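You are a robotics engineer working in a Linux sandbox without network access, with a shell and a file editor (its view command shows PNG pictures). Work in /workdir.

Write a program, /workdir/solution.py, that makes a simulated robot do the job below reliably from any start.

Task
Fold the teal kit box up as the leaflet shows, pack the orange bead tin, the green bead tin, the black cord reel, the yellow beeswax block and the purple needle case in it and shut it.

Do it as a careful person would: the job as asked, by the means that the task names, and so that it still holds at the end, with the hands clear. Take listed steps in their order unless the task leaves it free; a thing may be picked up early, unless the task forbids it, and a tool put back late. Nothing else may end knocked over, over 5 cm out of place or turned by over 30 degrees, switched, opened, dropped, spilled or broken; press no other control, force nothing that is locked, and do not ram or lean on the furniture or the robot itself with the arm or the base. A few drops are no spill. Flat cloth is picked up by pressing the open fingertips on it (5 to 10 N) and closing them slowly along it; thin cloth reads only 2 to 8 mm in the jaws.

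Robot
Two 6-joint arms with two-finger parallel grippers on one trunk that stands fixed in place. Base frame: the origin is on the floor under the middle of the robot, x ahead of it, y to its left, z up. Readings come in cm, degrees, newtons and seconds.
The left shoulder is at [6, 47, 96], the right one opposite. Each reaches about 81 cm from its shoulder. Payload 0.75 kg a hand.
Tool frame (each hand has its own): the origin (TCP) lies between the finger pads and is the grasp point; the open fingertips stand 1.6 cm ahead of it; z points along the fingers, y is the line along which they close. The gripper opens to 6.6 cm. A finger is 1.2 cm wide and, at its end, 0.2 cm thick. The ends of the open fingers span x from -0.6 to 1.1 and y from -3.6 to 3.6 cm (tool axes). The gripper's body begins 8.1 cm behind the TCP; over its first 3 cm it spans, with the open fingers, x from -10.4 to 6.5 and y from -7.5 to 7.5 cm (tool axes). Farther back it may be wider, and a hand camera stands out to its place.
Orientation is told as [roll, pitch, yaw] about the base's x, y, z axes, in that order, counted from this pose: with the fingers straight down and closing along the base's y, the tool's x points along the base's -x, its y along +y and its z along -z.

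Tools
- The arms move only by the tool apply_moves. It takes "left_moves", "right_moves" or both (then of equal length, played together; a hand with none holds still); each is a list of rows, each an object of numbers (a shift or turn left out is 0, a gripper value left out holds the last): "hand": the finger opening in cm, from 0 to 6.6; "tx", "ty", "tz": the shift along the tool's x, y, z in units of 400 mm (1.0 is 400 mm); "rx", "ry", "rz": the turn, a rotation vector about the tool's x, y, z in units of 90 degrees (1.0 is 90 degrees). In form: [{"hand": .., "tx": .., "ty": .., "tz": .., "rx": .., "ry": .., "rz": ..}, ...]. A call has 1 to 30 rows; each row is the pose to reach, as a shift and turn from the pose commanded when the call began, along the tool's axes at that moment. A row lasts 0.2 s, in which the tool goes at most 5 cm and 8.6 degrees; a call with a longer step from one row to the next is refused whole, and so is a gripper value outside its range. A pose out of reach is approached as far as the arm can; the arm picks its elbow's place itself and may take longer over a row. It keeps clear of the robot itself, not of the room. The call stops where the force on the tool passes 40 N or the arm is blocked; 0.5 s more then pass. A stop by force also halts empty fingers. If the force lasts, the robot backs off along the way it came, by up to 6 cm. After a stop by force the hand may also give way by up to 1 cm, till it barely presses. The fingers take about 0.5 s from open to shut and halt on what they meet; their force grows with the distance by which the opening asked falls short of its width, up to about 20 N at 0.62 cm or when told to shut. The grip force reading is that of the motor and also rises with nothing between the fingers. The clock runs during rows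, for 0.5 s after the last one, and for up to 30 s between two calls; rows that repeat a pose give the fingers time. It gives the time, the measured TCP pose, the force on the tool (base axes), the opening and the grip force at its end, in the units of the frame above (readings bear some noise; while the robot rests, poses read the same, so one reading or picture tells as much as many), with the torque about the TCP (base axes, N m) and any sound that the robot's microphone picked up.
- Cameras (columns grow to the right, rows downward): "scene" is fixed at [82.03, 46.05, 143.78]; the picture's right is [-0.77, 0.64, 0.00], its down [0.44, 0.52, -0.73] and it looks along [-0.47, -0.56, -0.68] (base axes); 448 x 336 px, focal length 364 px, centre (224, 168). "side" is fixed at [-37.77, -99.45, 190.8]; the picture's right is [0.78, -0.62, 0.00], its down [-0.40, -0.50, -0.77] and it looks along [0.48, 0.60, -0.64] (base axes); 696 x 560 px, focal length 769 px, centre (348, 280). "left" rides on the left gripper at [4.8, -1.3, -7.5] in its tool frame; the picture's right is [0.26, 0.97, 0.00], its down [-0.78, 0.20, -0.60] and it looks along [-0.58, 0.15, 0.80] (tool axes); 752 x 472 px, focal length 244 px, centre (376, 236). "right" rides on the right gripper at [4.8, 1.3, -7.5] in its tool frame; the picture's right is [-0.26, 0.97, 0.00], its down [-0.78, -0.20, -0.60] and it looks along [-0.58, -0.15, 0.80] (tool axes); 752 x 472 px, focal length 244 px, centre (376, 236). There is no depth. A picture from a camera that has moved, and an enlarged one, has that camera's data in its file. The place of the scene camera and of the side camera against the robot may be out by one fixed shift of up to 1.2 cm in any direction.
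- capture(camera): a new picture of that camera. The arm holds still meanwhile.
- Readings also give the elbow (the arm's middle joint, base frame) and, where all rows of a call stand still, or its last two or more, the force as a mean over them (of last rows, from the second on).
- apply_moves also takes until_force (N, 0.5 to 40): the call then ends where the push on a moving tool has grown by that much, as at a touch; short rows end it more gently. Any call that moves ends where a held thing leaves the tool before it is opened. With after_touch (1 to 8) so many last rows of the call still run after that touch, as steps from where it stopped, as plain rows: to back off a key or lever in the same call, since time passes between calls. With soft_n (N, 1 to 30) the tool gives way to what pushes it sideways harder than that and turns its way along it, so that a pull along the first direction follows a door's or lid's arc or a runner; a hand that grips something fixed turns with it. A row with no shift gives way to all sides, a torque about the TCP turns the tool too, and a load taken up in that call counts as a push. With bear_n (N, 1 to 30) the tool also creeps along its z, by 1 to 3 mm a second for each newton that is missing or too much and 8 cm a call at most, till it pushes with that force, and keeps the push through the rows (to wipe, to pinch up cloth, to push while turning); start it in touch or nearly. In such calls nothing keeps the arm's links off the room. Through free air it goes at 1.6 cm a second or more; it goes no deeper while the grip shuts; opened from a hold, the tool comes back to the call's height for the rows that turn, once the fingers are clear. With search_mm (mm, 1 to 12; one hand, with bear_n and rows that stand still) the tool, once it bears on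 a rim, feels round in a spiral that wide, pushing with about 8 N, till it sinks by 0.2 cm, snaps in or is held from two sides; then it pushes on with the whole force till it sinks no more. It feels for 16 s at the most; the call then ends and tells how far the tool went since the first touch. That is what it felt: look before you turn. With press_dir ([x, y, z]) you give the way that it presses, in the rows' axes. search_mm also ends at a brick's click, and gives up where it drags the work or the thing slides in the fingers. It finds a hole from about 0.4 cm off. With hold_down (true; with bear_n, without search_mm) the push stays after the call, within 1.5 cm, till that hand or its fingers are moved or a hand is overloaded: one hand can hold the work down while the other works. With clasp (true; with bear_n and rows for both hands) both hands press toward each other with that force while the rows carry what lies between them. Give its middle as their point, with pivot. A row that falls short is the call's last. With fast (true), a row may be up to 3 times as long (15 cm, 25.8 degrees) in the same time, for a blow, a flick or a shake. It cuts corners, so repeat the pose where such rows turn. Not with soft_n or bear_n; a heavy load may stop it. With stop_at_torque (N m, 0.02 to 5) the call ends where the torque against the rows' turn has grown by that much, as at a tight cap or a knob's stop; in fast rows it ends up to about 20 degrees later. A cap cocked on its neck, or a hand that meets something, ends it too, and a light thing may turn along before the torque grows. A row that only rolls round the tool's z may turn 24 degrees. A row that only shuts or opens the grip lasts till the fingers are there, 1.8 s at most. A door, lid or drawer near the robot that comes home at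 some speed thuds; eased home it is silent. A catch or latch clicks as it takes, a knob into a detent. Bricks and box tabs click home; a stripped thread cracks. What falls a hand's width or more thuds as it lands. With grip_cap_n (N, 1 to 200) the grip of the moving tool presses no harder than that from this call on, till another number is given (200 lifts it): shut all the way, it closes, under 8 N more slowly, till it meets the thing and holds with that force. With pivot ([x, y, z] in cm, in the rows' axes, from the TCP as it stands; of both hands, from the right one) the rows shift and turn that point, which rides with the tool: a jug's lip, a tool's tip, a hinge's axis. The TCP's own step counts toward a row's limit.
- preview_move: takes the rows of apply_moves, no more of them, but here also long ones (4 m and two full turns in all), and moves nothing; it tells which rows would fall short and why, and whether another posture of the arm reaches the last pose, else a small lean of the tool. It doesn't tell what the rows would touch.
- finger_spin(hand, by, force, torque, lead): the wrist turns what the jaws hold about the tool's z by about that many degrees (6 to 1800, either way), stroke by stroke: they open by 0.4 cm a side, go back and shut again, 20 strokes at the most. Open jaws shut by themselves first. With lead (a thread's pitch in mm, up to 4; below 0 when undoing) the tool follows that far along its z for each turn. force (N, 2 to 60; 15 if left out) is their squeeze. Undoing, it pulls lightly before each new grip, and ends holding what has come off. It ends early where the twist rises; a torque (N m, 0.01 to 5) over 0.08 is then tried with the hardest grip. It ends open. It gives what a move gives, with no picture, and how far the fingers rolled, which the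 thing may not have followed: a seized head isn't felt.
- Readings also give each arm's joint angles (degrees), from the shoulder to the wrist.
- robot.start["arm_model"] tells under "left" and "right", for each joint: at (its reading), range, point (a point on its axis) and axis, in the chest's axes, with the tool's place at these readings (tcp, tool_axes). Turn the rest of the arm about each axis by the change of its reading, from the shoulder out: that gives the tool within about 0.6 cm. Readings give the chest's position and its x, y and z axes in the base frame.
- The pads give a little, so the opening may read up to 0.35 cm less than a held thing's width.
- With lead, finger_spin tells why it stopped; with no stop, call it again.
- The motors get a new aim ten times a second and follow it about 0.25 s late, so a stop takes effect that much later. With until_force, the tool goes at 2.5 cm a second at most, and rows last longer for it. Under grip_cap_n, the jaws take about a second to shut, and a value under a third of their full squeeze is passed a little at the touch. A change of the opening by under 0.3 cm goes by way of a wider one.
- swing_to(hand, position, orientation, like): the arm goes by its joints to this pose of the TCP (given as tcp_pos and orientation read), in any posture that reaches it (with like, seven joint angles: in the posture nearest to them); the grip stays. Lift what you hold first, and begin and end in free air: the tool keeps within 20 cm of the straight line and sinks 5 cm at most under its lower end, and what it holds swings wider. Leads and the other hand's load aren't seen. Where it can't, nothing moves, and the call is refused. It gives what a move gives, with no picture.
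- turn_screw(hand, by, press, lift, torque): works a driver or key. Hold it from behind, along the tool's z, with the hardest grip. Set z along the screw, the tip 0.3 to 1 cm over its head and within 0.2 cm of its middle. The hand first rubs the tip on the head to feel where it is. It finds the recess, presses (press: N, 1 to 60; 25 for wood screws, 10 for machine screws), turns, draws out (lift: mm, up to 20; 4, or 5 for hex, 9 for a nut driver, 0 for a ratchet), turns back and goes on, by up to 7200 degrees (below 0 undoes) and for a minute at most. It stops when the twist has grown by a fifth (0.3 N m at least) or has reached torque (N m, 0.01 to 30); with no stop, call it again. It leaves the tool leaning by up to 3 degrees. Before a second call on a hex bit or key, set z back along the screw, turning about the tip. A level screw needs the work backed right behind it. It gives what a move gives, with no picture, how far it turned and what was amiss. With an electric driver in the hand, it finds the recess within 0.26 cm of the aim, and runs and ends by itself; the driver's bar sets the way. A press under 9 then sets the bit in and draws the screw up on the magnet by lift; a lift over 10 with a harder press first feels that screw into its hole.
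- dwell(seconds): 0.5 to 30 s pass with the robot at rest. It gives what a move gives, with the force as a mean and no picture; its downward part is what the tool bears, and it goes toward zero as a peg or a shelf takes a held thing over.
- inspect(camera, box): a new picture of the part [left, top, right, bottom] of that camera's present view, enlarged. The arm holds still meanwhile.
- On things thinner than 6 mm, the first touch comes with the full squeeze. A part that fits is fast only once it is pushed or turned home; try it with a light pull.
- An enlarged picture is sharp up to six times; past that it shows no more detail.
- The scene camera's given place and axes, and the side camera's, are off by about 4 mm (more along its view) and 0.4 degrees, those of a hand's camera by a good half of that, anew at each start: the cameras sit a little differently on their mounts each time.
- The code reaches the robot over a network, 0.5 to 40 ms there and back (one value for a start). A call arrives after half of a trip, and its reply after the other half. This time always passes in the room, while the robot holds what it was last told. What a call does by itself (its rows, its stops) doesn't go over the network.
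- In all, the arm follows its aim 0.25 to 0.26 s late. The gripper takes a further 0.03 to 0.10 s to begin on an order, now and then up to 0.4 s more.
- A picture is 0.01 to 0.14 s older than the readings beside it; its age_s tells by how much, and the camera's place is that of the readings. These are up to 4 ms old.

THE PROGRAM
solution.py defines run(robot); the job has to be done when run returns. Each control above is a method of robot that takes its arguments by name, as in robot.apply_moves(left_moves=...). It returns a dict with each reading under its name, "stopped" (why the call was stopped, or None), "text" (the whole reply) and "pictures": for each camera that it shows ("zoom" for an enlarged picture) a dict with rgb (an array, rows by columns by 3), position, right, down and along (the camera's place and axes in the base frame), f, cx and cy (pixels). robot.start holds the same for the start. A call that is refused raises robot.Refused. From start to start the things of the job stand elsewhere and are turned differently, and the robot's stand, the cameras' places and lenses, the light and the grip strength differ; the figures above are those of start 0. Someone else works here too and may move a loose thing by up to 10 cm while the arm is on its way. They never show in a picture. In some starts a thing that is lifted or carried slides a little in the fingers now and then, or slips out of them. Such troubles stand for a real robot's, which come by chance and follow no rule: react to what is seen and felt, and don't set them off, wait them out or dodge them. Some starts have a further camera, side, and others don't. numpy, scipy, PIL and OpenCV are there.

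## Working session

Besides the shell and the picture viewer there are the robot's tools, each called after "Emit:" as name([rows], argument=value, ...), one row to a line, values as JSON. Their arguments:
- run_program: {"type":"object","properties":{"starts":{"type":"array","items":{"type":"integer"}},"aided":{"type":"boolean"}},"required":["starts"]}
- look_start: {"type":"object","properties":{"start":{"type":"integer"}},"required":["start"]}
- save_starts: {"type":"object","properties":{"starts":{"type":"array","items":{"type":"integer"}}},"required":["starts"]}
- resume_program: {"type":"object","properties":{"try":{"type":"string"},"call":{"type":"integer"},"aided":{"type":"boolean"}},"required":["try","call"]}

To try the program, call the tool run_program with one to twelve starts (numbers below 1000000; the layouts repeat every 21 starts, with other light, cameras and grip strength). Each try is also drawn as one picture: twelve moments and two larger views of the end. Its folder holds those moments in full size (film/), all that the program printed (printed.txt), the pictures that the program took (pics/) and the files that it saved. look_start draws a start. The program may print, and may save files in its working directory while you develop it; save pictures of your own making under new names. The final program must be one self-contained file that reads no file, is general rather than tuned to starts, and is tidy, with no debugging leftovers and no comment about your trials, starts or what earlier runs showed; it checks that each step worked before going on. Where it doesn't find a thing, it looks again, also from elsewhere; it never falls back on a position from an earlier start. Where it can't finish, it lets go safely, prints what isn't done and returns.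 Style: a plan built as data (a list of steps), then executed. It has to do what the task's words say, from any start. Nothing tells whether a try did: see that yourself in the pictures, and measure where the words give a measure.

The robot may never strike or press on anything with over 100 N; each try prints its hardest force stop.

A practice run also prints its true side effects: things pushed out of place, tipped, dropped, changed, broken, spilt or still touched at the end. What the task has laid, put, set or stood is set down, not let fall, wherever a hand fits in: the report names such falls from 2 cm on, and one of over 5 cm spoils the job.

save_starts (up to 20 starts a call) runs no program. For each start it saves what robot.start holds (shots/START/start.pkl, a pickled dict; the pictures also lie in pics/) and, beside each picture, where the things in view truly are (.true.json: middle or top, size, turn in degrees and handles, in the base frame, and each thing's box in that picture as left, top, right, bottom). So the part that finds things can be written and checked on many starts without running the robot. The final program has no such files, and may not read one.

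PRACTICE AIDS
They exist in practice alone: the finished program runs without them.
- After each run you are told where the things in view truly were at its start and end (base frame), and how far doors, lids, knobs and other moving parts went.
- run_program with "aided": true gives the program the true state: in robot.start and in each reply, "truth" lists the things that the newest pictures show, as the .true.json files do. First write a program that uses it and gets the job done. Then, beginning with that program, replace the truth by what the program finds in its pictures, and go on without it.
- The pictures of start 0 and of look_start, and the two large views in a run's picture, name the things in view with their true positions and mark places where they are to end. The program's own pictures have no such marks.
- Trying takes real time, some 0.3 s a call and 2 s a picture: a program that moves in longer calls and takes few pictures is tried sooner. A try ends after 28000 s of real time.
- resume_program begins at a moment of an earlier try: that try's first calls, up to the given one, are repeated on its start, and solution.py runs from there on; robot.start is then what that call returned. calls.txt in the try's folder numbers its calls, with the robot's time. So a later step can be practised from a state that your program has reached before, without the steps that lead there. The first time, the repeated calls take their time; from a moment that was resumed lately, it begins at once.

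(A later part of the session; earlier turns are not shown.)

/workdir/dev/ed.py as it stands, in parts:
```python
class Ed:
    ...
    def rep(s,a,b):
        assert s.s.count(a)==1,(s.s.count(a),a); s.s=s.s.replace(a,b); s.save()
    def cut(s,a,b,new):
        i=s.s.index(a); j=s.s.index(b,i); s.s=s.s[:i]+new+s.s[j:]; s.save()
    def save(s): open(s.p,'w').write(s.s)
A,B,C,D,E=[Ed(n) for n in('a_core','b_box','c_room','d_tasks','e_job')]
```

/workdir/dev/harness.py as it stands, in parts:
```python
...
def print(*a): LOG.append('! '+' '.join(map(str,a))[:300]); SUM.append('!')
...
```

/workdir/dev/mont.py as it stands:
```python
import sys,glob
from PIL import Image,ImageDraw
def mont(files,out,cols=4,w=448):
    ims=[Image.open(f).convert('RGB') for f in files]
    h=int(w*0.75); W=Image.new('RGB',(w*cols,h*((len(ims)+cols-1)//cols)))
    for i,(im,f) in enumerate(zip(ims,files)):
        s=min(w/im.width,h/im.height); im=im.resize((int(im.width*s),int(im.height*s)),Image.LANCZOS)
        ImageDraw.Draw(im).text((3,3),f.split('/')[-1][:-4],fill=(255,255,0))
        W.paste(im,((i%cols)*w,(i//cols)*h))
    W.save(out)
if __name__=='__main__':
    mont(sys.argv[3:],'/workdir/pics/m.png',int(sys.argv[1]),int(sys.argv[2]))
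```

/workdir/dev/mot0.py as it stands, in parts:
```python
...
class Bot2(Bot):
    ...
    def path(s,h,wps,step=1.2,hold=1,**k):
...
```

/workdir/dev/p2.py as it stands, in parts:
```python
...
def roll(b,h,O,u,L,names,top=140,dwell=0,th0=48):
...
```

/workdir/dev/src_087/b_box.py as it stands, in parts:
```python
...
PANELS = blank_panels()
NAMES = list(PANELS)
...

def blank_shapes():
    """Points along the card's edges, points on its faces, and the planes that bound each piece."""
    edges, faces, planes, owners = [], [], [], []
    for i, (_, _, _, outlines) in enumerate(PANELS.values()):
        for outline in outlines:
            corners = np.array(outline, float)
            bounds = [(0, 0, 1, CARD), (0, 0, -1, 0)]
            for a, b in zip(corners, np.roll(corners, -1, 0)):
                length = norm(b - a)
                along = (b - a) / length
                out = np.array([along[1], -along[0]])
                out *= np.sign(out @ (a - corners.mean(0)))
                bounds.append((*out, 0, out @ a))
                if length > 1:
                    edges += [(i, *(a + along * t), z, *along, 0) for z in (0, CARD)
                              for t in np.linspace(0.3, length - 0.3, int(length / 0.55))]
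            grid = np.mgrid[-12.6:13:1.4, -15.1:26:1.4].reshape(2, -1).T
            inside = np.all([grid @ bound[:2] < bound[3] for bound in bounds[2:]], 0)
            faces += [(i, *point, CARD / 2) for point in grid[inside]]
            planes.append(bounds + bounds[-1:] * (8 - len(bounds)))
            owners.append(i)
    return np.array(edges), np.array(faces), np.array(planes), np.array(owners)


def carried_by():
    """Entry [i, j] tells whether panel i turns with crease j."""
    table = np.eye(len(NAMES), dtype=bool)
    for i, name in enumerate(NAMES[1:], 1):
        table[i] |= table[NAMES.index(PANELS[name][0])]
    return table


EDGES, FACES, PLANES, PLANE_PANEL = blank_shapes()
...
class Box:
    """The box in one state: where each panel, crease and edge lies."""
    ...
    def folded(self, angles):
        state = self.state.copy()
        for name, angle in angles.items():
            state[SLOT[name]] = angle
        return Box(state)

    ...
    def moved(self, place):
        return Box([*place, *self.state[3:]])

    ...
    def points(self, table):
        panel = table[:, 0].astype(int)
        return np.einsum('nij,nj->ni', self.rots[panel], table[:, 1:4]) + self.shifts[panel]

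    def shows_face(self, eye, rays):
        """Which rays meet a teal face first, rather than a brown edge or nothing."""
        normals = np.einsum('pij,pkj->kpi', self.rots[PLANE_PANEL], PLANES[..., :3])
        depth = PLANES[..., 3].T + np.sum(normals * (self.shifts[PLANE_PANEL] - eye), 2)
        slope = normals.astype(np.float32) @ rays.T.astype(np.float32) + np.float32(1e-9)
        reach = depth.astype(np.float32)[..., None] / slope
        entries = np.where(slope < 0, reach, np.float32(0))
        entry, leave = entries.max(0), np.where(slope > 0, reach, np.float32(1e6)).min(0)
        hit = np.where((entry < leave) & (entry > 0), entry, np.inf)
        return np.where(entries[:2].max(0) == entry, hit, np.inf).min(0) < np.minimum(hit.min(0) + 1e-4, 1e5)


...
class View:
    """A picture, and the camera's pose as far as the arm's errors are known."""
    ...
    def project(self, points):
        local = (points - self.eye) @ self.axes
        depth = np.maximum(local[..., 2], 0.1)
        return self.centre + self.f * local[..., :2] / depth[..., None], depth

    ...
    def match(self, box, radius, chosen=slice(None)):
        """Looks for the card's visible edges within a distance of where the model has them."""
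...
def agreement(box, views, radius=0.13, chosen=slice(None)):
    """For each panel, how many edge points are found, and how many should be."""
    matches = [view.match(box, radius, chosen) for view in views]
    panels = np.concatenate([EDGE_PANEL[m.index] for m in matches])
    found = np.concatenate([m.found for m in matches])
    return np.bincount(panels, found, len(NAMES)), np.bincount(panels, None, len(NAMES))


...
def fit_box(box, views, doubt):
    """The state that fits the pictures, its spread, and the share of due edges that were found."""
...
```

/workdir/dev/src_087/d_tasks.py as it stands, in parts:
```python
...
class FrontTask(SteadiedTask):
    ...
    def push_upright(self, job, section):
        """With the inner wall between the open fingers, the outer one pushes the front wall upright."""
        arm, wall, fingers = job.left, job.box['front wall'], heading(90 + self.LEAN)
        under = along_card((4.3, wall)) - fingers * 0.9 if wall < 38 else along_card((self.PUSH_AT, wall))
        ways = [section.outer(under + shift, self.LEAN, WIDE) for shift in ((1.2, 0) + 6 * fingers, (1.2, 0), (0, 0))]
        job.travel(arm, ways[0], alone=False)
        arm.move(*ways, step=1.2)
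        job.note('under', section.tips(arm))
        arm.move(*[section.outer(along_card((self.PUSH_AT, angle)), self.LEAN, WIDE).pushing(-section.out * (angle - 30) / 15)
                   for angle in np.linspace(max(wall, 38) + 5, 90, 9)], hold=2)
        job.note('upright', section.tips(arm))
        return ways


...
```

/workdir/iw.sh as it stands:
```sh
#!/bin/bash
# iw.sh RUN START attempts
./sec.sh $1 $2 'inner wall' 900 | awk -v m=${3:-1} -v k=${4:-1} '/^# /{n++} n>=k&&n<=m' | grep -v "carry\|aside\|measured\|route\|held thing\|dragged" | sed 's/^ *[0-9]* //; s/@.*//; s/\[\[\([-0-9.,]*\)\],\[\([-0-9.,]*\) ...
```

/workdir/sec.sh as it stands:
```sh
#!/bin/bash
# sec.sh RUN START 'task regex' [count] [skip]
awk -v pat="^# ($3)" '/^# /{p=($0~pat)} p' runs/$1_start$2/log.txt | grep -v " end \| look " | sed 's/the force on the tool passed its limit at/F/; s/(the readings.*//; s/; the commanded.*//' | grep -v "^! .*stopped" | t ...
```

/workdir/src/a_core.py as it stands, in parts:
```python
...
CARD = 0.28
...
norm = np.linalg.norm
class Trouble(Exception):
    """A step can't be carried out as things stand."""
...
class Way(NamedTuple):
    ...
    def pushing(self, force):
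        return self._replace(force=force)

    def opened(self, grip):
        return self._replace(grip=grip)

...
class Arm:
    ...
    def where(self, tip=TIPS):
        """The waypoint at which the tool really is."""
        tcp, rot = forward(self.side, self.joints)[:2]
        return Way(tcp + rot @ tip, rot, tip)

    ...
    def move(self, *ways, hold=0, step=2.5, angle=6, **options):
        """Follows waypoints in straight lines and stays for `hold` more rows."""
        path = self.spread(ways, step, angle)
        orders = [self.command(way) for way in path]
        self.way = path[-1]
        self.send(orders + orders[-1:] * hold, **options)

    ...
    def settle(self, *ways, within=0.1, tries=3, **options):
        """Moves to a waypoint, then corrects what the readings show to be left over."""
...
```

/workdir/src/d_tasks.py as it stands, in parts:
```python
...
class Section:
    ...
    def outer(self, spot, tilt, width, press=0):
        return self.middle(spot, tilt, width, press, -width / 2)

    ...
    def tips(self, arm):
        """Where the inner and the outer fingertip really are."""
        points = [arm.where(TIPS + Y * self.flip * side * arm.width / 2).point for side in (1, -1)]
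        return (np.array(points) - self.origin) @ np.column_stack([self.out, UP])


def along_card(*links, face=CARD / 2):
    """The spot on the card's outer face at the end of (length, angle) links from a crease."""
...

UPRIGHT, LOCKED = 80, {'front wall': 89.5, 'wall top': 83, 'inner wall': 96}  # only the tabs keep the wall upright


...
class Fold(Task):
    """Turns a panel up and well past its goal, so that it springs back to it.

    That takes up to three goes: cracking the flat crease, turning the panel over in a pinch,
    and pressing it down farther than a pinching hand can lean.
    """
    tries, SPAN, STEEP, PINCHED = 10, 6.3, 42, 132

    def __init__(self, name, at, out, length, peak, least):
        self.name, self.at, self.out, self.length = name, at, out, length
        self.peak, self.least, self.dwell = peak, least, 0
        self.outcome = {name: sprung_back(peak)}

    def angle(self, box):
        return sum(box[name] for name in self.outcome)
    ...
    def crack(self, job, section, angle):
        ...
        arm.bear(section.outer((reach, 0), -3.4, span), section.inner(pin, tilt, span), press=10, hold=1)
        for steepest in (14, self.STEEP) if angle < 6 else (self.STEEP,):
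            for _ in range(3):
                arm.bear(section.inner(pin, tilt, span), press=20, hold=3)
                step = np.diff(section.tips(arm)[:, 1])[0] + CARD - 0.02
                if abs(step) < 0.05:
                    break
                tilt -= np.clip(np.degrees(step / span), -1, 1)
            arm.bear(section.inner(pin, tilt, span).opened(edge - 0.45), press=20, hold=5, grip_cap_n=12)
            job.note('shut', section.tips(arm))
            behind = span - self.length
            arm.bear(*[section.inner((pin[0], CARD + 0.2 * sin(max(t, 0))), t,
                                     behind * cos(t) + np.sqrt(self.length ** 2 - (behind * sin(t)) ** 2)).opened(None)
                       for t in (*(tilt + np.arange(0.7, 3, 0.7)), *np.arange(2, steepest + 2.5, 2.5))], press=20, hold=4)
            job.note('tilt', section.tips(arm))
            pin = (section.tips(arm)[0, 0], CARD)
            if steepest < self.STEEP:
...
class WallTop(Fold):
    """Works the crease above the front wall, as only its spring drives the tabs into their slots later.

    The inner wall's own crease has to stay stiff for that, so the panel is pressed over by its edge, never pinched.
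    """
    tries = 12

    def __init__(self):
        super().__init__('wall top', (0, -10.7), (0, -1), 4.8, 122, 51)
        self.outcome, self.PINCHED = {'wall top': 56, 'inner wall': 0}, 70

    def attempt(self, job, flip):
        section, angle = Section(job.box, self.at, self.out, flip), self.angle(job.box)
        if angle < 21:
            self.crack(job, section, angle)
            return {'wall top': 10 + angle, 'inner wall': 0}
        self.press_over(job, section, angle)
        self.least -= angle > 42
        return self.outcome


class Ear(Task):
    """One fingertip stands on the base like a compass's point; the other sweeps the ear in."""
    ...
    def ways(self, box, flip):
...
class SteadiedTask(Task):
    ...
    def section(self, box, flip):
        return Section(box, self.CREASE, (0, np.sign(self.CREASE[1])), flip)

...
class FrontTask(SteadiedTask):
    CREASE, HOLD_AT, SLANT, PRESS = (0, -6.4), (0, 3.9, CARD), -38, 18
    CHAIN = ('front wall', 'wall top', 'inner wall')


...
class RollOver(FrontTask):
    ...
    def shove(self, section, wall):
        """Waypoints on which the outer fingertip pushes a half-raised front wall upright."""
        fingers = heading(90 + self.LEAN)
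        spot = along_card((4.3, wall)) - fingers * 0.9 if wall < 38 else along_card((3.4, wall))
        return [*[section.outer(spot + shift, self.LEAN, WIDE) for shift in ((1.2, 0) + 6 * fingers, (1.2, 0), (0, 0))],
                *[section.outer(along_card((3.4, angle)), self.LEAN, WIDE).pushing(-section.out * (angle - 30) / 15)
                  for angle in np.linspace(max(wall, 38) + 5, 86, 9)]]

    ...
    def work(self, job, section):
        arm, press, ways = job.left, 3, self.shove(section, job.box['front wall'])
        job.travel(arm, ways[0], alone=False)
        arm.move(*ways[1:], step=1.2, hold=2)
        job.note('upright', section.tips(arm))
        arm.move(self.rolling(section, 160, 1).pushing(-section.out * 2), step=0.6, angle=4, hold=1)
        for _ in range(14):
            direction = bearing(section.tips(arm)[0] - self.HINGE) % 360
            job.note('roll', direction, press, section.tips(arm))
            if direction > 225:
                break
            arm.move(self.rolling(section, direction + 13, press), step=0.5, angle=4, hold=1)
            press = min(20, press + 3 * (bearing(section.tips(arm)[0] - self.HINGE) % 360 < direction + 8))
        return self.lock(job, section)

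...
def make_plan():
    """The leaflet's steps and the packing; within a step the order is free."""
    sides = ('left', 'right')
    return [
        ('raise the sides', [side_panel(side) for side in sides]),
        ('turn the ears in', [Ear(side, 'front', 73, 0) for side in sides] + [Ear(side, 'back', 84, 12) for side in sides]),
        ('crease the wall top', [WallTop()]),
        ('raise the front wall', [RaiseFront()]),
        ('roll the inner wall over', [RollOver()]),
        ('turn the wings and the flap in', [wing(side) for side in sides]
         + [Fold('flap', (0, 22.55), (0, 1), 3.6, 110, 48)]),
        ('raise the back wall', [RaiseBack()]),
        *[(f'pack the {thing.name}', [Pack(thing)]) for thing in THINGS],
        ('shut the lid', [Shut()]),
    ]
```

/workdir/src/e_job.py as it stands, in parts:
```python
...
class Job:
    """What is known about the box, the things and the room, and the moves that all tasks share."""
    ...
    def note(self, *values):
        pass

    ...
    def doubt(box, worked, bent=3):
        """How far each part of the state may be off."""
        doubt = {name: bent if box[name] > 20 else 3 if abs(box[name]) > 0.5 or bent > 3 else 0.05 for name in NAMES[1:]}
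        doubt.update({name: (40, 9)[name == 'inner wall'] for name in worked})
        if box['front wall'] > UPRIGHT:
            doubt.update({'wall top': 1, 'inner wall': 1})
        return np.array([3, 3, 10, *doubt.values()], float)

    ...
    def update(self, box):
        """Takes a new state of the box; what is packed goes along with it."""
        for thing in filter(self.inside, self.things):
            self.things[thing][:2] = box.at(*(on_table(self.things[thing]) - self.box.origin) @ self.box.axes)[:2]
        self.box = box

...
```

```bash
cd /workdir && cat src/c_room.py
```

```text
# ---------------------------------------------------------------- seeing the table and the things

class Thing(NamedTuple):
    """Its hue and vividness are the angle and length of its tint; the slot is its place in the box."""
    name: str
    length: float
    width: float
    height: float
    hue: tuple
    vivid: tuple
    slot: tuple

    @property
    def radius(self):
        return self.length / 2 if self.length == self.width else np.hypot(self.length, self.width) / 2


THINGS = [Thing('yellow beeswax block', 4.0, 2.8, 1.8, (-79, 12), (0.45, 3), (-3.7, -2.0, 0)),
          Thing('purple needle case', 5.8, 2.0, 1.7, (66, 20), (0.25, 3), (3.0, -2.0, 0)),
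          Thing('orange bead tin', 3.7, 3.7, 2.0, (-22, 20), (0.3, 3), (-4.1, 2.2, 90)),
          Thing('green bead tin', 3.7, 3.7, 2.0, (-153, 14), (0.3, 3), (4.1, 2.2, 90)),
          Thing('black cord reel', 3.0, 3.0, 2.2, (-50, 15), (0.13, 0.4), (0, 2.5, 0))]


def grid_points(corner, shape, cell, height):
    xs, ys = np.mgrid[:shape[0], :shape[1]] * cell
    return np.dstack([xs + corner[0], ys + corner[1], np.full(shape, TABLE + height)])


class TopView:
    """Pictures merged into one from straight above, in colours relative to the bare table's."""

    def __init__(self, views, points, bare):
        layers = [np.full(points.shape, np.nan)]
        for view in views:
            table = view.colours(bare[None])[0]
            if np.isfinite(table[:, 0]).sum() > 15:
                layers.append(np.log(view.colours(points) / np.nanmedian(table, 0)))
        count = np.isfinite(layers).sum(0)
        logs = np.nan_to_num(np.take_along_axis(np.sort(layers, 0), count[None] // 2, 0)[0])
        tint = logs[..., 0] - logs[..., 1] + 1j * (logs[..., 2] - logs[..., 1])
        self.points, self.seen = points, count[..., 0] > 0
        self.hue, self.vivid, self.light = np.degrees(np.angle(tint)), abs(tint), logs.max(2)
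        self.teal = (abs(wrap(self.hue - 168)) < 16) & (self.vivid > 0.1)
        self.odd = (self.vivid > 0.11) | (self.light < -0.7)

    def like(self, thing):
        in_range = (self.vivid > thing.vivid[0]) & (self.vivid < thing.vivid[1]) & (self.light > -0.9)
        return np.exp(-0.5 * (wrap(self.hue - thing.hue[0]) / thing.hue[1]) ** 2) * in_range


def disc(outer, inner=-1.0):
    size = int(outer)
    distance = np.hypot(*np.mgrid[-size:size + 1, -size:size + 1])
    kernel = (distance <= outer) & (distance > inner)
    return kernel / kernel.sum()


def spot_thing(thing, top, allowed):
    """Where a patch of the thing's colour and size stands alone, if anywhere."""
    cell = top.points[1, 0, 0] - top.points[0, 0, 0]
    like, ring = top.like(thing), disc((thing.radius + 1.3) / cell, (thing.radius + 0.5) / cell)
    score = cv2.filter2D(like, -1, disc(thing.width * 0.42 / cell))
    score = allowed * (score - cv2.filter2D(like + 0.7 * (top.odd & ~top.teal), -1, ring))
    if score.max() < 0.22:
        return None
    best = ndimage.label(score > 0.85 * score.max())[0]
    return top.points[best == best.flat[score.argmax()]].mean(0)[:2]


def measure_thing(thing, view, near, bare):
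    """A thing's middle and the direction of its length, from its outline in a close picture."""
    top = TopView([view], grid_points(near - 6, (120, 120), 0.1, thing.height / 2), bare)
    distance = norm(top.points[..., :2] - near, axis=2)
    solid = ndimage.binary_fill_holes(top.odd & ~top.teal & (distance < thing.radius + 1.5))
    labels = ndimage.label(ndimage.binary_opening(solid, disc(4) > 0))[0]
    votes = np.bincount(labels.ravel(), (distance < thing.width / 2).ravel())[1:]
    if not votes.any():
        return None
    blob = labels == votes.argmax() + 1
    middle, sides, angle = cv2.minAreaRect(top.points[blob][:, :2].astype(np.float32))
    fits = all(-0.6 < seen - true < 2.0 for seen, true in zip(sorted(sides), (thing.width, thing.length)))
    if not fits or not top.seen[ndimage.binary_dilation(blob, iterations=2)].all():
        return None
    if max(THINGS, key=lambda other: top.like(other)[blob].sum()) is not thing:
        return None
    return np.array([*middle, angle + 90 * (sides[1] > sides[0])])


# ---------------------------------------------------------------- the room

def block(xs, ys, zs):
    return [(x, y, z) for x in xs for y in ys for z in zs]


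HAND_BODY = np.array(block((-2.7, 1.9), (-7.6, 7.6), (-7.1, -9.9)) + block((6.6,), (-3.3, 3.3), (-6.8,))
                     + block((-11.9,), (-2.7, 2.7), (-9.2, -13.6)) + block((-4.3, 2.5), (0,), (-16, -23)))
WHOLE_HAND = np.concatenate([HAND_BODY, block((0,), (-3.4, 0, 3.4), (TIP, -1)) + block((0,), (-5.5, 0, 5.5), (-4, -7))
                             + block((-9, -6, 4), (-2.7, 2.7), (-8,))])
TABLE_EDGE, PLATFORM_EDGE, PLATFORM_TOP, MAST_FRONT = 24.5, 20.3, 83.3, 13.0
LEAFLET_SLOPE, CLUTTER_HEIGHT = 0.3, 9.0
MAP_CORNER, MAP_CELL, MAP_SHAPE = np.array([10.0, -40.0]), 0.25, (300, 440)
MAP_POINTS = grid_points(MAP_CORNER, MAP_SHAPE, MAP_CELL, 0)


def lookup(image, points):
    cells = ((points[..., :2] - MAP_CORNER) / MAP_CELL + 0.5).astype(int)
    return image[np.clip(cells[..., 0], 0, MAP_SHAPE[0] - 1), np.clip(cells[..., 1], 0, MAP_SHAPE[1] - 1)]


def distance_to(points, others):
    return KDTree(others[:, :2]).query(points[..., :2])[0]


class Room:
    """What stands in the way of the hands and of the box."""

    def __init__(self):
        self.to_clutter, self.far_edge = np.full(MAP_SHAPE, 50.0), np.full(MAP_SHAPE, 63.0)
        self.table, self.rightmost = None, -24.0

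    def chart(self, views, box):
        """Maps the bare table and whatever large stands on it behind the box and to its left."""
        x, y = MAP_POINTS[..., 0], MAP_POINTS[..., 1]
        to_box = distance_to(MAP_POINTS, box.points(FACES))
        top = TopView(views, MAP_POINTS, MAP_POINTS[(to_box > 2.5) & (to_box < 5.5) & (x > 25)][::9])
        white = (top.vivid > 0.06) & (abs(top.hue - 105) < 50) & (x > 60)
        odd = (top.odd | white | ~top.seen) & (to_box > 1.8)
        labels = ndimage.label(ndimage.binary_closing(odd & ((x > 63) | (x > 28) & (y > 22)), iterations=2))[0]
        clutter = (np.bincount(labels.ravel()) * MAP_CELL ** 2 > 45)[labels] & (labels > 0)
        self.to_clutter = ndimage.distance_transform_edt(~clutter) * MAP_CELL
        edge = np.where(clutter & (x > 60), x, 76).min(0)
        self.far_edge = np.tile(ndimage.minimum_filter1d(edge, int(10 / MAP_CELL)), (MAP_SHAPE[0], 1))
        self.table = MAP_POINTS[~odd & (x > 25) & (x < 62) & (y > -24) & (self.to_clutter > 2)][::23]

    def bare(self, box):
        """Points of the table that the box doesn't cover."""
        return self.table[distance_to(self.table, box.points(FACES)) > 4]

    def leeway(self, side, tcp, rot):
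        """How much room (about in cm) the arm has to spare in these poses, and its joint angles."""
        q, stretch = inverse(side, tcp, rot)
        body = tcp[..., None, :] + HAND_BODY @ np.swapaxes(rot, -1, -2)
        x, height = body[..., 0], body[..., 2] - TABLE
        room = np.minimum.reduce([np.maximum(x - PLATFORM_EDGE, body[..., 2] - PLATFORM_TOP), x - MAST_FRONT,
                                  lookup(self.far_edge, body) + LEAFLET_SLOPE * height - x,
                                  np.maximum(lookup(self.to_clutter, body) - 1, height - CLUTTER_HEIGHT)]).min(-1)
        joints = np.degrees(np.minimum(q - JOINT_LOW, JOINT_HIGH - q)).min(-1) / 5
        on_top = np.maximum(tcp[..., 0] - TABLE_EDGE, tcp[..., 2] - TABLE - 3)
        return np.minimum.reduce([room, joints, on_top, 58.8 - stretch, stretch - 25]), q

    def leeway_at(self, side, ways, places):
        """The least leeway along waypoints that belong to something at the origin, at each place of it."""
        axes, origins = turn(places[:, 2:] * UP), places * [1, 1, 0]
        least, joints = np.full(len(places), 9.0), np.full((len(places), 6), np.nan)
        for way in ways:
            i = np.flatnonzero(least > -2)
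            if len(i):
                room, q = self.leeway(side, origins[i] + axes[i] @ way.tcp, axes[i] @ way.rot)
                least[i] = np.minimum(least[i], np.where((abs(q - joints[i]) > 2.6).any(1), -9, room))
                joints[i] = q
        return least

    def clearance(self, side, tcps, rots, box, floor=3.0):
        """The leeway in each pose of a way through free air, over the table's things and the box."""
        room, q = self.leeway(side, tcps, rots)
        hand = tcps[:, None] + WHOLE_HAND @ np.swapaxes(rots, -1, -2)
        height = hand[..., 2] - TABLE
        room = np.minimum(room, height.min(1) - floor)
        room = np.minimum(room, np.maximum(lookup(self.to_clutter, hand) - 0.5, height - CLUTTER_HEIGHT).min(1))
        if box:
            room = np.minimum(room, KDTree(box.points(FACES)).query(hand)[0].min(1) - 1.2)
        return np.where(abs(np.diff(q, axis=0, prepend=q[:1])).max(1) > 2.6, -9, room)

    def gap_at(self, box, places):
        """How far the card stays from the clutter, the robot and the table's right end with the box at each place."""
        outline = box.moved(ZERO).points(EDGES[::11])
        points = outline @ np.swapaxes(turn(places[:, 2:] * UP), 1, 2) + (places * [1, 1, 0])[:, None]
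        nearest = np.where(outline[:, 2] > TABLE + 2, PLATFORM_EDGE + 1, MAST_FRONT + 1)
        overhang = points[..., 1].mean(1) - self.rightmost
        return np.minimum(np.minimum(lookup(self.to_clutter, points), points[..., 0] - nearest).min(1), overhang - 1)


# ---------------------------------------------------------------- looking

BEST_PIXEL = np.array([376.0, 120.0])
HAND_PICTURE = np.array([752, 472])


def clear_of_fingers(side, local):
    """Which points, given in a hand camera's axes, that camera can see."""
    clear = np.zeros(HAND_PICTURE[::-1], np.uint8)
    clear[8:-8, 8:-8] = 1
    cv2.fillPoly(clear, [np.int32(o * HAND_LENS[0] + HAND_LENS[1]) for o in finger_outlines(side)], 0)
    pixels = HAND_LENS[1] + HAND_LENS[0] * local[..., :2] / np.maximum(local[..., 2:], 0.1)
    pixels = np.clip(pixels, 0, HAND_PICTURE - 1).astype(int)
    return clear[pixels[..., 1], pixels[..., 0]] > 0


def zoom_box(arm, points):
    """The part of a hand camera's picture that just holds these points."""
    way = arm.where(ZERO)
    local = (points - way.point - way.rot @ arm.mount[0]) @ way.rot @ arm.mount[1]
    pixels = np.clip(HAND_LENS[1] + HAND_LENS[0] * local[:, :2] / np.maximum(local[:, 2:], 0.1), 0, HAND_PICTURE)
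    half = HAND_PICTURE * np.clip(((np.ptp(pixels, axis=0) + 50) / HAND_PICTURE).max(), 0.35, 0.99) / 2
    middle = np.clip((pixels.min(0) + pixels.max(0)) / 2, half, HAND_PICTURE - half)
    return [int(value) for value in (*(middle - half), *(middle + half))]


class Lookouts:
    """Poses from which a hand's camera is aimed at one of some spots, with room to spare."""

    def __init__(self, arm, room, box, spots, distances, slants):
        self.arm = arm
        ray = arm.mount[1] @ [*(BEST_PIXEL - HAND_LENS[1]) / HAND_LENS[0], 1]
        upright = aim_tool(-UP, Y) @ aim_tool(ray, Y).T
        tilts = turn([slant * level(way) for slant in slants for way in range(0, 360, 45 if slant else 360)])
        rots = (tilts[:, None] @ turn(np.arange(0, 360, 30)[:, None] * UP) @ upright).reshape(-1, 3, 3)
        sights = rots @ ray / norm(ray)
        eyes = np.concatenate([spot - distance * sights for spot in spots for distance in distances])
        rots, sights = (np.concatenate([a] * len(spots) * len(distances)) for a in (rots, sights))
        tcps = eyes - rots @ arm.mount[0]
        spare, joints = room.leeway(arm.side, tcps, rots)
        hand = tcps[:, None] + WHOLE_HAND @ np.swapaxes(rots, -1, -2)
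        good = (spare > 2) & (hand[..., 2].min(1) > TABLE + 9)
        if box:
            good &= KDTree(box.points(FACES)).query(hand)[0].min(1) > 4
        if not good.any():
            raise Trouble(f'the {arm.side} hand has no place to look from')
        self.eyes, self.rots, self.sights, self.tcps, self.joints = (a[good] for a in (eyes, rots, sights, tcps, joints))

    def sees(self, points):
        """Which of the points each pose has in view."""
        return clear_of_fingers(self.arm.side, (points - self.eyes[:, None]) @ (self.rots @ self.arm.mount[1]))

    @property
    def effort(self):
        return abs(self.joints - self.arm.joints).max(1)

    def way(self, i):
        return Way(self.tcps[i], self.rots[i], ZERO)
```

```bash
cd /workdir && cat > dev/off.py <<'EOF'
"""offline helpers: load(run,start,ck) -> job-like; view(path)"""
import sys,glob,pickle,zlib,time,json,os
from PIL import Image
exec(''.join(open(f).read() for f in sorted(glob.glob('/workdir/src/*.py'))))
SHORT=dict(zip(NAMES[1:],'FW WT IW BW LID FL LS LF LB LW RS RF RB RW'.split())); LONG={v:k for k,v in SHORT.items()}
class FakeArm:
    def __init__(s,side,err,mount): s.side,s.errors,s.mount=side,err,mount
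def load(d,ck):
    c=pickle.load(open(f'{d}/ck_{ck}.pkl','rb'))
    return c,{s:FakeArm(s,e,m) for s,e,m in zip(('left','right'),c['err'],c['mount'])},Box(c['box'])
def view(path,arm=None):
    j=json.load(open(path[:-4]+'.json')); j['rgb']=np.array(Image.open(path).convert('RGB')); return View(j,arm)
def show(b): return ' '.join('%s%.0f'%(v,b[k]) for k,v in SHORT.items() if abs(b[k])>1)+' @%.1f,%.1f,%.0f'%tuple(b.place)
def draw(v,box,name,r=0.13):
    im=v.rgb.clip(0,255).astype(np.uint8).copy(); m=v.match(box,r); px=v.project(box.points(EDGES[m.index]))[0]
    for p,f in zip(px,m.found): cv2.circle(im,tuple(np.int32(p+.5)),2,(255,255,0) if f else (255,0,0),-1)
    Image.fromarray(im).save(name)
def st(box,s): return box.folded({LONG[k]:float(v) for k,v in re.findall(r'([A-Z]+)(-?\d+)',s)})
EOF
cat runs/089_start4/pics/422_zoom.json | head -c 600; echo
cat > /tmp/a.py <<'EOF'
exec(open('/workdir/dev/off.py').read())
d='/workdir/runs/089_start4'; c,arms,box=load(d,331)
print(show(box), np.round(arms['left'].errors,3))
prior=box.moved((33.3,4.0,180)).folded(LOCKED)
for i,f in enumerate(['422_zoom','424_zoom','426_left']):
    v=view(f'{d}/pics/{f}.png',arms['left'])
    b,sp,share=fit_box(prior,[v],Job.doubt(prior,list(LOCKED)))
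    print(show(b),share,np.round(v.wobble,3)); print({SHORT.get(n,n):(int(a),int(x)) for n,a,x in zip(NAMES,*agreement(b,[v]))})
    draw(v,b,f'/tmp/o{i}.png')
EOF
python3 /tmp/a.py; python3 dev/mont.py 2 800 /tmp/o0.png /tmp/o1.png /tmp/o2.png
```

```text
{"position": [25.54, 7.85, 110.85], "right": [-0.2046, 0.9473, -0.2462], "down": [0.7898, 0.3084, 0.5303], "along": [0.5783, -0.0859, -0.8113], "f": 447.1, "cx": 401.7, "cy": 432.9, "age_s": 0.038}
FW40 WT58 IW9 BW-7 LID7 LS78 LF73 LB-13 RS80 RF79 RB-9 @33.9,-1.3,-178 [-0.004  0.001 -0.     0.02  -0.019 -0.029  0.122 -0.165 -0.069  0.002
  0.002  0.   ]
FW91 WT83 IW96 BW-3 LID3 LS91 LF81 LB-10 RS89 RF83 RB-6 @33.5,4.4,179 0.6746987951807228 [ 0.     0.001  0.004  0.     0.    -0.   ]
{'base': (35, 46), 'FW': (3, 8), 'WT': (30, 60), 'IW': (0, 35), 'BW': (12, 15), 'LID': (6, 8), 'FL': (35, 35), 'LS': (22, 24), 'LF': (4, 12), 'LB': (18, 21), 'LW': (20, 20), 'RS': (18, 22), 'RF': (5, 6), 'RB': (9, 12), 'RW': (7, 8)}
FW89 WT83 IW96 BW-3 LID3 LS81 LF75 LB-4 RS83 RF83 RB-7 @33.6,4.4,179 0.6394557823129252 [-0.004  0.001  0.004 -0.    -0.    -0.   ]
{'base': (60, 60), 'FW': (4, 8), 'WT': (55, 115), 'IW': (0, 33), 'BW': (9, 13), 'LID': (6, 7), 'FL': (19, 19), 'LS': (43, 43), 'LF': (2, 17), 'LB': (16, 21), 'LW': (32, 32), 'RS': (0, 24), 'RF': (13, 16), 'RB': (11, 21), 'RW': (12, 12)}
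FW82 WT83 IW96 BW-4 LID8 LS92 LF80 LB-10 RS83 RF84 RB-9 @33.6,4.3,179 0.3516483516483517 [-0. -0. -0. -0.  0. -0.]
{'base': (0, 44), 'FW': (1, 45), 'WT': (28, 89), 'IW': (30, 58), 'BW': (6, 8), 'LID': (1, 1), 'FL': (0, 0), 'LS': (23, 30), 'LF': (7, 13), 'LB': (21, 22), 'LW': (2, 3), 'RS': (0, 26), 'RF': (9, 22), 'RB': (0, 3), 'RW': (0, 0)}
```

View /workdir/pics/m.png

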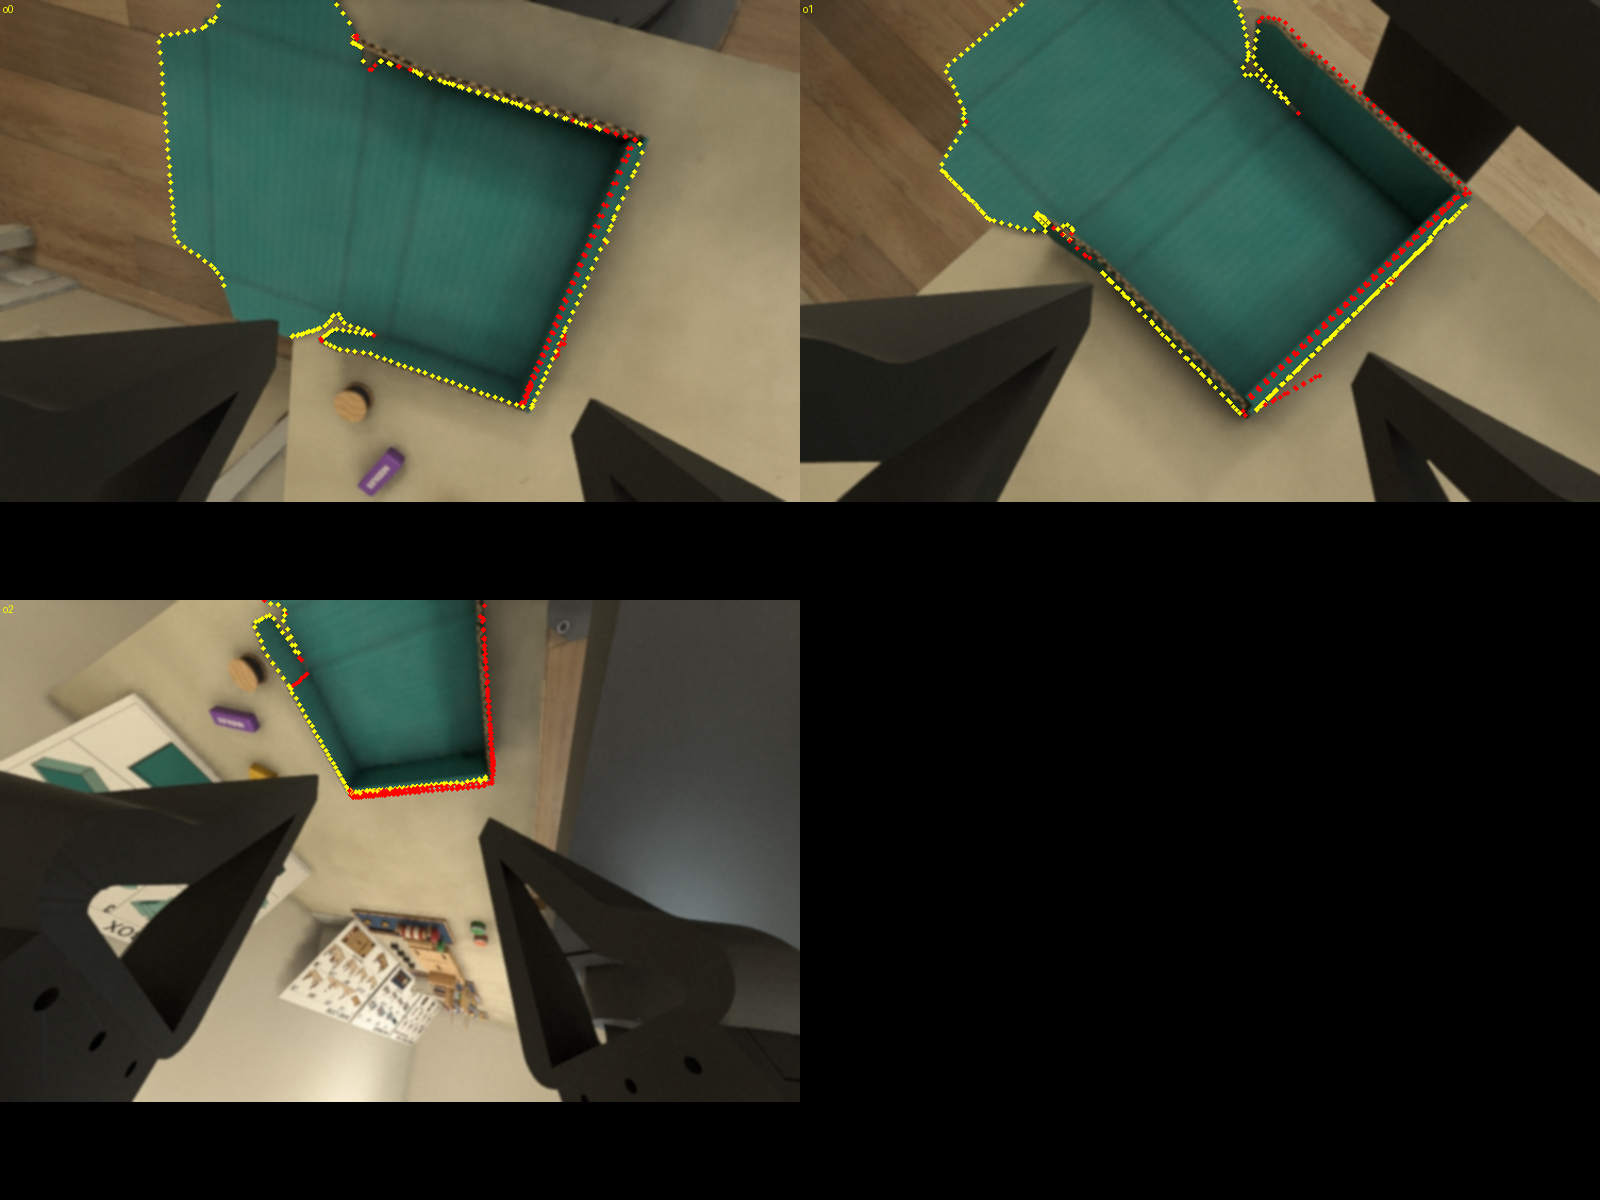

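```bash
cd /workdir && ls runs | sed 's/_start.*//' | sort | uniq -c | awk '$1>5' | tr '\n' ' '; for r in 083 087 089; do for d in runs/${r}_*; do echo $d $(stat -c %y $d/printed.txt | cut -c12-19) $(tail -1 $d/printed.txt | grep -o "calls.*"); done; done; nproc; grep -n "PRESS\|def work" dev/src_087/d_tasks.py; cat dev/ed.py
```

```text
      6 077       6 083       6 085       6 086       6 087       6 088       6 089 runs/083_start0 02:14:14 calls 405 t 744 real 812 cpu 23
runs/083_start1 02:14:25 calls 421 t 777 real 863 cpu 21
runs/083_start2 02:17:53 calls 629 t 988 real 1070 cpu 52
runs/083_start3 02:13:53 calls 435 t 752 real 794 cpu 21
runs/083_start4 02:12:54 calls 389 t 692 real 772 cpu 27
runs/083_start9 02:16:07 calls 450 t 874 real 964 cpu 28
runs/087_start0 04:25:28 calls 920 t 1609 real 1793 cpu 129
runs/087_start1 04:24:24 calls 955 t 1581 real 1689 cpu 104
runs/087_start2 04:27:14 calls 1056 t 1834 real 1860 cpu 108
runs/087_start3 04:21:21 calls 757 t 1371 real 1546 cpu 29
runs/087_start4 04:18:43 calls 660 t 1164 real 1385 cpu 29
runs/087_start9 04:20:00 calls 672 t 1260 real 1465 cpu 27
runs/089_start0 05:39:34 calls 477 t 788 real 628 cpu 23
runs/089_start1 05:43:15 calls 593 t 992 real 850 cpu 19
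runs/089_start2 05:38:29 calls 399 t 681 real 540 cpu 33
runs/089_start3 05:37:13 calls 361 t 592 real 487 cpu 25
runs/089_start4 05:38:22 calls 403 t 674 real 559 cpu 49
runs/089_start9 05:41:42 calls 538 t 916 real 736 cpu 27
2
290:        job.right.move(hold.pushing(-UP * self.PRESS), hold=2)
297:    CREASE, SLANT, PRESS = (0, -6.4), -35, 13
336:    def work(self, job, section):
362:    HINGE, PRESS_AT = np.array([-0.45, 4.75]), 3.0
371:        inner = self.HINGE + self.PRESS_AT * heading(direction)
375:    def work(self, job, section):
425:    CREASE, HOLD_AT, SLANT, PRESS = (-3, 6.4), (5.8, -6.3, 4.45), 54, 10
446:    def work(self, job, section):
491:    def work(self, job, section):
class Ed:
    def __init__(s,name): s.p='/workdir/src/'+name+'.py'; s.s=open(s.p).read()
    def rep(s,a,b):
        assert s.s.count(a)==1,(s.s.count(a),a); s.s=s.s.replace(a,b); s.save()
    def cut(s,a,b,new):
        i=s.s.index(a); j=s.s.index(b,i); s.s=s.s[:i]+new+s.s[j:]; s.save()
    def save(s): open(s.p,'w').write(s.s)
A,B,C,D,E=[Ed(n) for n in('a_core','b_box','c_room','d_tasks','e_job')]
```

```bash
cd /workdir && ./iw.sh 089 9 2; ./iw.sh 089 0 2; ./iw.sh 089 2 1
```

```text
# inner wall call 335 t=633
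hold [-0.3,-0.2,-0.3] 30.9 w3.5 g0 F31/1 FW27 WT54 IW1 
upright (-3.0,8.0 1.0,2.8) LS81 LF85 RS76 RF84 w6.6 g0 F-2/32 FW72 WT54 IW1 
roll 133.0 LS81 LF84 RS77 RF83 3 (-2.2,6.7 1.6,4.0) w4.7 g20 F14/30 FW68 WT72 IW3 
roll 105.9 LS81 LF81 RS77 RF78 6 (-1.0,6.8 2.4,3.6) w4.7 g21 F13/31 FW55 WT76 IW4 
roll 68.6 LS81 LF80 RS77 RF75 9 (0.5,7.3 2.9,3.2) w4.7 g20 F11/32 FW47 WT66 IW4 
STOP stopped in row 2 (right hand): F 40 N 
= est FW43 WT46 IW5 LS80 LF89 RS77 RF75 
= tru FW41 WT53 LS80 LF80 LB-9 RS76 RF73 RB-11 
# inner wall call 366 t=675
hold [-0.1,-0.2,-0.3] 31.4 w3.5 g0 F31/2 FW40 WT53 IW-1 
upright (-3.4,8.0 0.6,2.7) LS80 LF87 RS76 RF87 w6.6 g1 F-5/32 FW80 WT53 IW-1 
roll 139.9 LS80 LF87 RS76 RF89 3 (-3.0,6.9 0.7,4.3) w4.6 g15 F14/31 FW79 WT61 IW5 
roll 118.7 LS80 LF82 RS76 RF81 6 (-1.5,6.7 2.0,3.9) w4.6 g16 F14/32 FW60 WT77 IW4 
roll 82.8 LS80 LF80 RS76 RF78 9 (-0.1,7.1 2.7,3.5) w4.6 g16 F13/32 FW50 WT74 IW4 
roll 50.3 LS80 LF80 RS76 RF74 12 (2.0,7.7 3.1,3.2) w4.6 g15 F12/34 FW43 WT59 IW2 
STOP stopped in row 2 (right hand): F 40 N 
= est FW45 WT46 IW7 LS79 LF90 RS78 RF75 
= tru FW43 WT54 LS80 LF80 LB-8 RS77 RF73 RB-11 
# inner wall call 309 t=550
hold [-0.0,-0.1,-0.3] 30.9 w3.5 g0 F31/1 FW32 WT59 IW-1 
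upright (-2.9,8.0 1.0,2.8) LS78 LF85 RS77 RF85 w6.6 g0 F-4/33 FW74 WT59 IW-1 
roll 165.4 LS84 LF103 RS84 RF104 3 (-3.3,5.5 0.3,3.0) w4.4 g0 F-2/33 FW90 WT72 IW3 
roll 196.8 LS91 LF94 RS91 RF94 3 (-3.3,3.8 0.5,1.7) w4.4 g1 F-0/32 FW87 WT96 IW8 
STOP stopped in row 2 (right hand): F 40 N 
= est FW51 WT44 IW27 LS84 LF94 RS85 RF94 
= tru FW48 WT64 IW7 LS84 LF82 LB-10 RS85 RF83 RB-17 
# inner wall call 333 t=583
hold [-0.0,-0.2,-0.3] 31.0 w3.5 g0 F31/2 FW48 WT64 IW7 
upright (-3.5,7.9 0.4,2.7) LS81 LF89 RS83 RF88 w6.6 g0 F-4/32 FW81 WT63 IW7 
roll 166.4 LS84 LF95 RS84 RF95 3 (-3.3,5.4 0.2,2.9) w4.4 g0 F-2/32 FW87 WT70 IW10 
roll 197.6 LS90 LF89 RS90 RF89 3 (-3.4,3.8 0.4,1.6) w4.4 g1 F-0/31 FW85 WT94 IW14 
STOP stopped in row 2 (right hand): F 40 N 
= est FW51 WT49 IW28 LS83 LF96 RS85 RF98 
= tru FW49 WT64 IW12 LS84 LF82 LB-10 RS85 RF83 RB-17 
# inner wall call 309 t=548
hold [-0.0,-0.2,-0.5] 30.0 w3.5 g0 F30/2 FW31 WT62 IW-1 
upright (-3.1,8.0 0.9,2.8) LS77 LF102 RS79 RF99 w6.5 g1 F-5/30 FW88 WT58 IW-1 
STOP stopped in row 2 (right hand): F 44 N 
= est FW46 WT50 IW19 LS77 LF93 RS80 RF93 
= tru FW45 WT66 LS78 LF76 LB-12 RS80 RF81 RB-8 
```

```bash
cd /workdir && cat > /tmp/e.py <<'EOF'
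from ed import *
B.cut("def blank_shapes():","def carried_by():",'''def blank_shapes():
    """Points along the card's edges, points on its faces, and the planes that bound each piece.

    A plane is its normal, its offset and whether it is teal, as the faces and the creases are.
    """
    edges, faces, planes, owners = [], [], [], []
    for i, (name, (_, _, _, outlines)) in enumerate(PANELS.items()):
        creases = [(point, away) for other, (parent, point, away, _) in PANELS.items() if parent and name in (other, parent)]
        for outline in outlines:
            corners = np.array(outline, float)
            bounds = [(0, 0, 1, CARD, 1), (0, 0, -1, 0, 1)]
            for a, b in zip(corners, np.roll(corners, -1, 0)):
                length = norm(b - a)
                along = (b - a) / length
                out = np.array([along[1], -along[0]])
                out *= np.sign(out @ (a - corners.mean(0)))
                bounds.append((*out, 0, out @ a, any(norm((np.array([a, b]) - point) @ away) < 0.01 for point, away in creases)))
                if length > 1:
                    edges += [(i, *(a + along * t), z, *along, 0) for z in (0, CARD)
                              for t in np.linspace(0.3, length - 0.3, int(length / 0.55))]
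            grid = np.mgrid[-12.6:13:1.4, -15.1:26:1.4].reshape(2, -1).T
            inside = np.all([grid @ bound[:2] < bound[3] for bound in bounds[2:]], 0)
            faces += [(i, *point, CARD / 2) for point in grid[inside]]
            planes.append(bounds + bounds[-1:] * (8 - len(bounds)))
            owners.append(i)
    return np.array(edges), np.array(faces), np.array(planes), np.array(owners)


''')
B.rep('''        return np.where(entries[:2].max(0) == entry, hit, np.inf).min(0) < np.minimum(hit.min(0) + 1e-4, 1e5)''',
'''        teal = (entries * PLANES[..., 4].T[..., None].astype(np.float32)).max(0) == entry
        return np.where(teal, hit, np.inf).min(0) < np.minimum(hit.min(0) + 1e-4, 1e5)''')
D.rep("""UPRIGHT, LOCKED = 80, {'front wall': 89.5, 'wall top': 83, 'inner wall': 96}  # only the tabs keep the wall upright
""","""UPRIGHT = 80  # only the tabs keep the front wall steeper than this
LOCKED = {'front wall': 89.5, 'wall top': 83, 'inner wall': 96,
          'left side': 89.5, 'right side': 89.5, 'left front ear': 90, 'right front ear': 90}
""")
E.rep("doubt.update({'wall top': 1, 'inner wall': 1})","doubt.update({name: 1 for name in LOCKED if name != 'front wall' or name not in worked})")
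D.rep("(0, 3.9, CARD), -38, 18","(0, 3.9, CARD), -38, 13")
D.rep("np.linspace(max(wall, 38) + 5, 86, 9)","np.linspace(max(wall, 38) + 5, 90, 9)")
D.rep("""        arm.move(*ways[1:], step=1.2, hold=2)
        job.note('upright', section.tips(arm))
""","""        arm.settle(*ways[1:], within=0.3, tries=2, step=1.2)
        job.note('upright', section.tips(arm))
        arm.move(*[section.outer(along_card((3.4, 90)), self.LEAN, width).pushing(ways[-1].force) for width in (6, 5.4, 4.8)], hold=1)
        job.note('closer', section.tips(arm))
        arm.trim = np.zeros(6)
""")
D.rep("""            if direction > 225:
                break
""","""            if direction > 225:
                break
            if direction < 145:
                raise Trouble("the inner wall doesn't come over")
""")
D.rep("tries, SPAN, STEEP, PINCHED = 10, 6.3, 42, 132","tries, SPAN, STEEP, PINCHED, MARGIN = 10, 6.3, 42, 132, -0.45")
D.rep(".opened(edge - 0.45)",".opened(edge + self.MARGIN)")
D.rep('''    tries = 12

    def __init__(self):''','''    tries, PINCHED, MARGIN = 12, 70, 0.5

    def __init__(self):''')
D.rep("self.outcome, self.PINCHED = {'wall top': 56, 'inner wall': 0}, 70","self.outcome = {'wall top': 56, 'inner wall': 0}")
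D.rep("""         + [Fold('flap', (0, 22.55), (0, 1), 3.6, 110, 48)]),""","""         + [Fold('flap', (0, 22.55), (0, 1), 3.6, 110, 48)] + [Ear(side, 'back', 77, 12) for side in sides]),""")
EOF
PYTHONPATH=dev python3 /tmp/e.py; python3 /tmp/a.py; python3 dev/mont.py 2 800 /tmp/o0.png /tmp/o1.png /tmp/o2.png
```

```text
FW40 WT58 IW9 BW-7 LID7 LS78 LF73 LB-13 RS80 RF79 RB-9 @33.9,-1.3,-178 [-0.004  0.001 -0.     0.02  -0.019 -0.029  0.122 -0.165 -0.069  0.002
  0.002  0.   ]
FW93 WT83 IW96 BW-2 LID3 LS90 LF89 LB-9 RS89 RF89 RB-6 @33.5,4.5,179 0.875 [ 0.     0.002  0.008 -0.     0.    -0.   ]
{'base': (34, 46), 'FW': (34, 35), 'WT': (0, 0), 'IW': (0, 0), 'BW': (12, 17), 'LID': (6, 8), 'FL': (35, 35), 'LS': (23, 23), 'LF': (5, 5), 'LB': (20, 21), 'LW': (20, 20), 'RS': (15, 22), 'RF': (4, 4), 'RB': (9, 12), 'RW': (7, 8)}
FW89 WT83 IW96 BW-4 LID4 LS89 LF90 LB-10 RS90 RF90 RB-8 @33.6,4.2,179 0.9581749049429658 [ 0.003 -0.001 -0.004  0.     0.     0.   ]
{'base': (0, 1), 'FW': (42, 42), 'WT': (0, 0), 'IW': (0, 0), 'BW': (7, 8), 'LID': (5, 7), 'FL': (19, 19), 'LS': (67, 70), 'LF': (0, 0), 'LB': (29, 29), 'LW': (31, 31), 'RS': (22, 23), 'RF': (0, 0), 'RB': (18, 21), 'RW': (12, 12)}
FW93 WT83 IW96 BW-4 LID8 LS92 LF90 LB-10 RS89 RF90 RB-9 @33.6,4.3,179 0.6371681415929203 [-0.    -0.    -0.001 -0.     0.     0.   ]
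{'base': (0, 0), 'FW': (34, 45), 'WT': (30, 30), 'IW': (7, 10), 'BW': (5, 8), 'LID': (1, 1), 'FL': (0, 0), 'LS': (22, 22), 'LF': (0, 0), 'LB': (21, 22), 'LW': (2, 3), 'RS': (20, 73), 'RF': (0, 6), 'RB': (2, 6), 'RW': (0, 0)}
```

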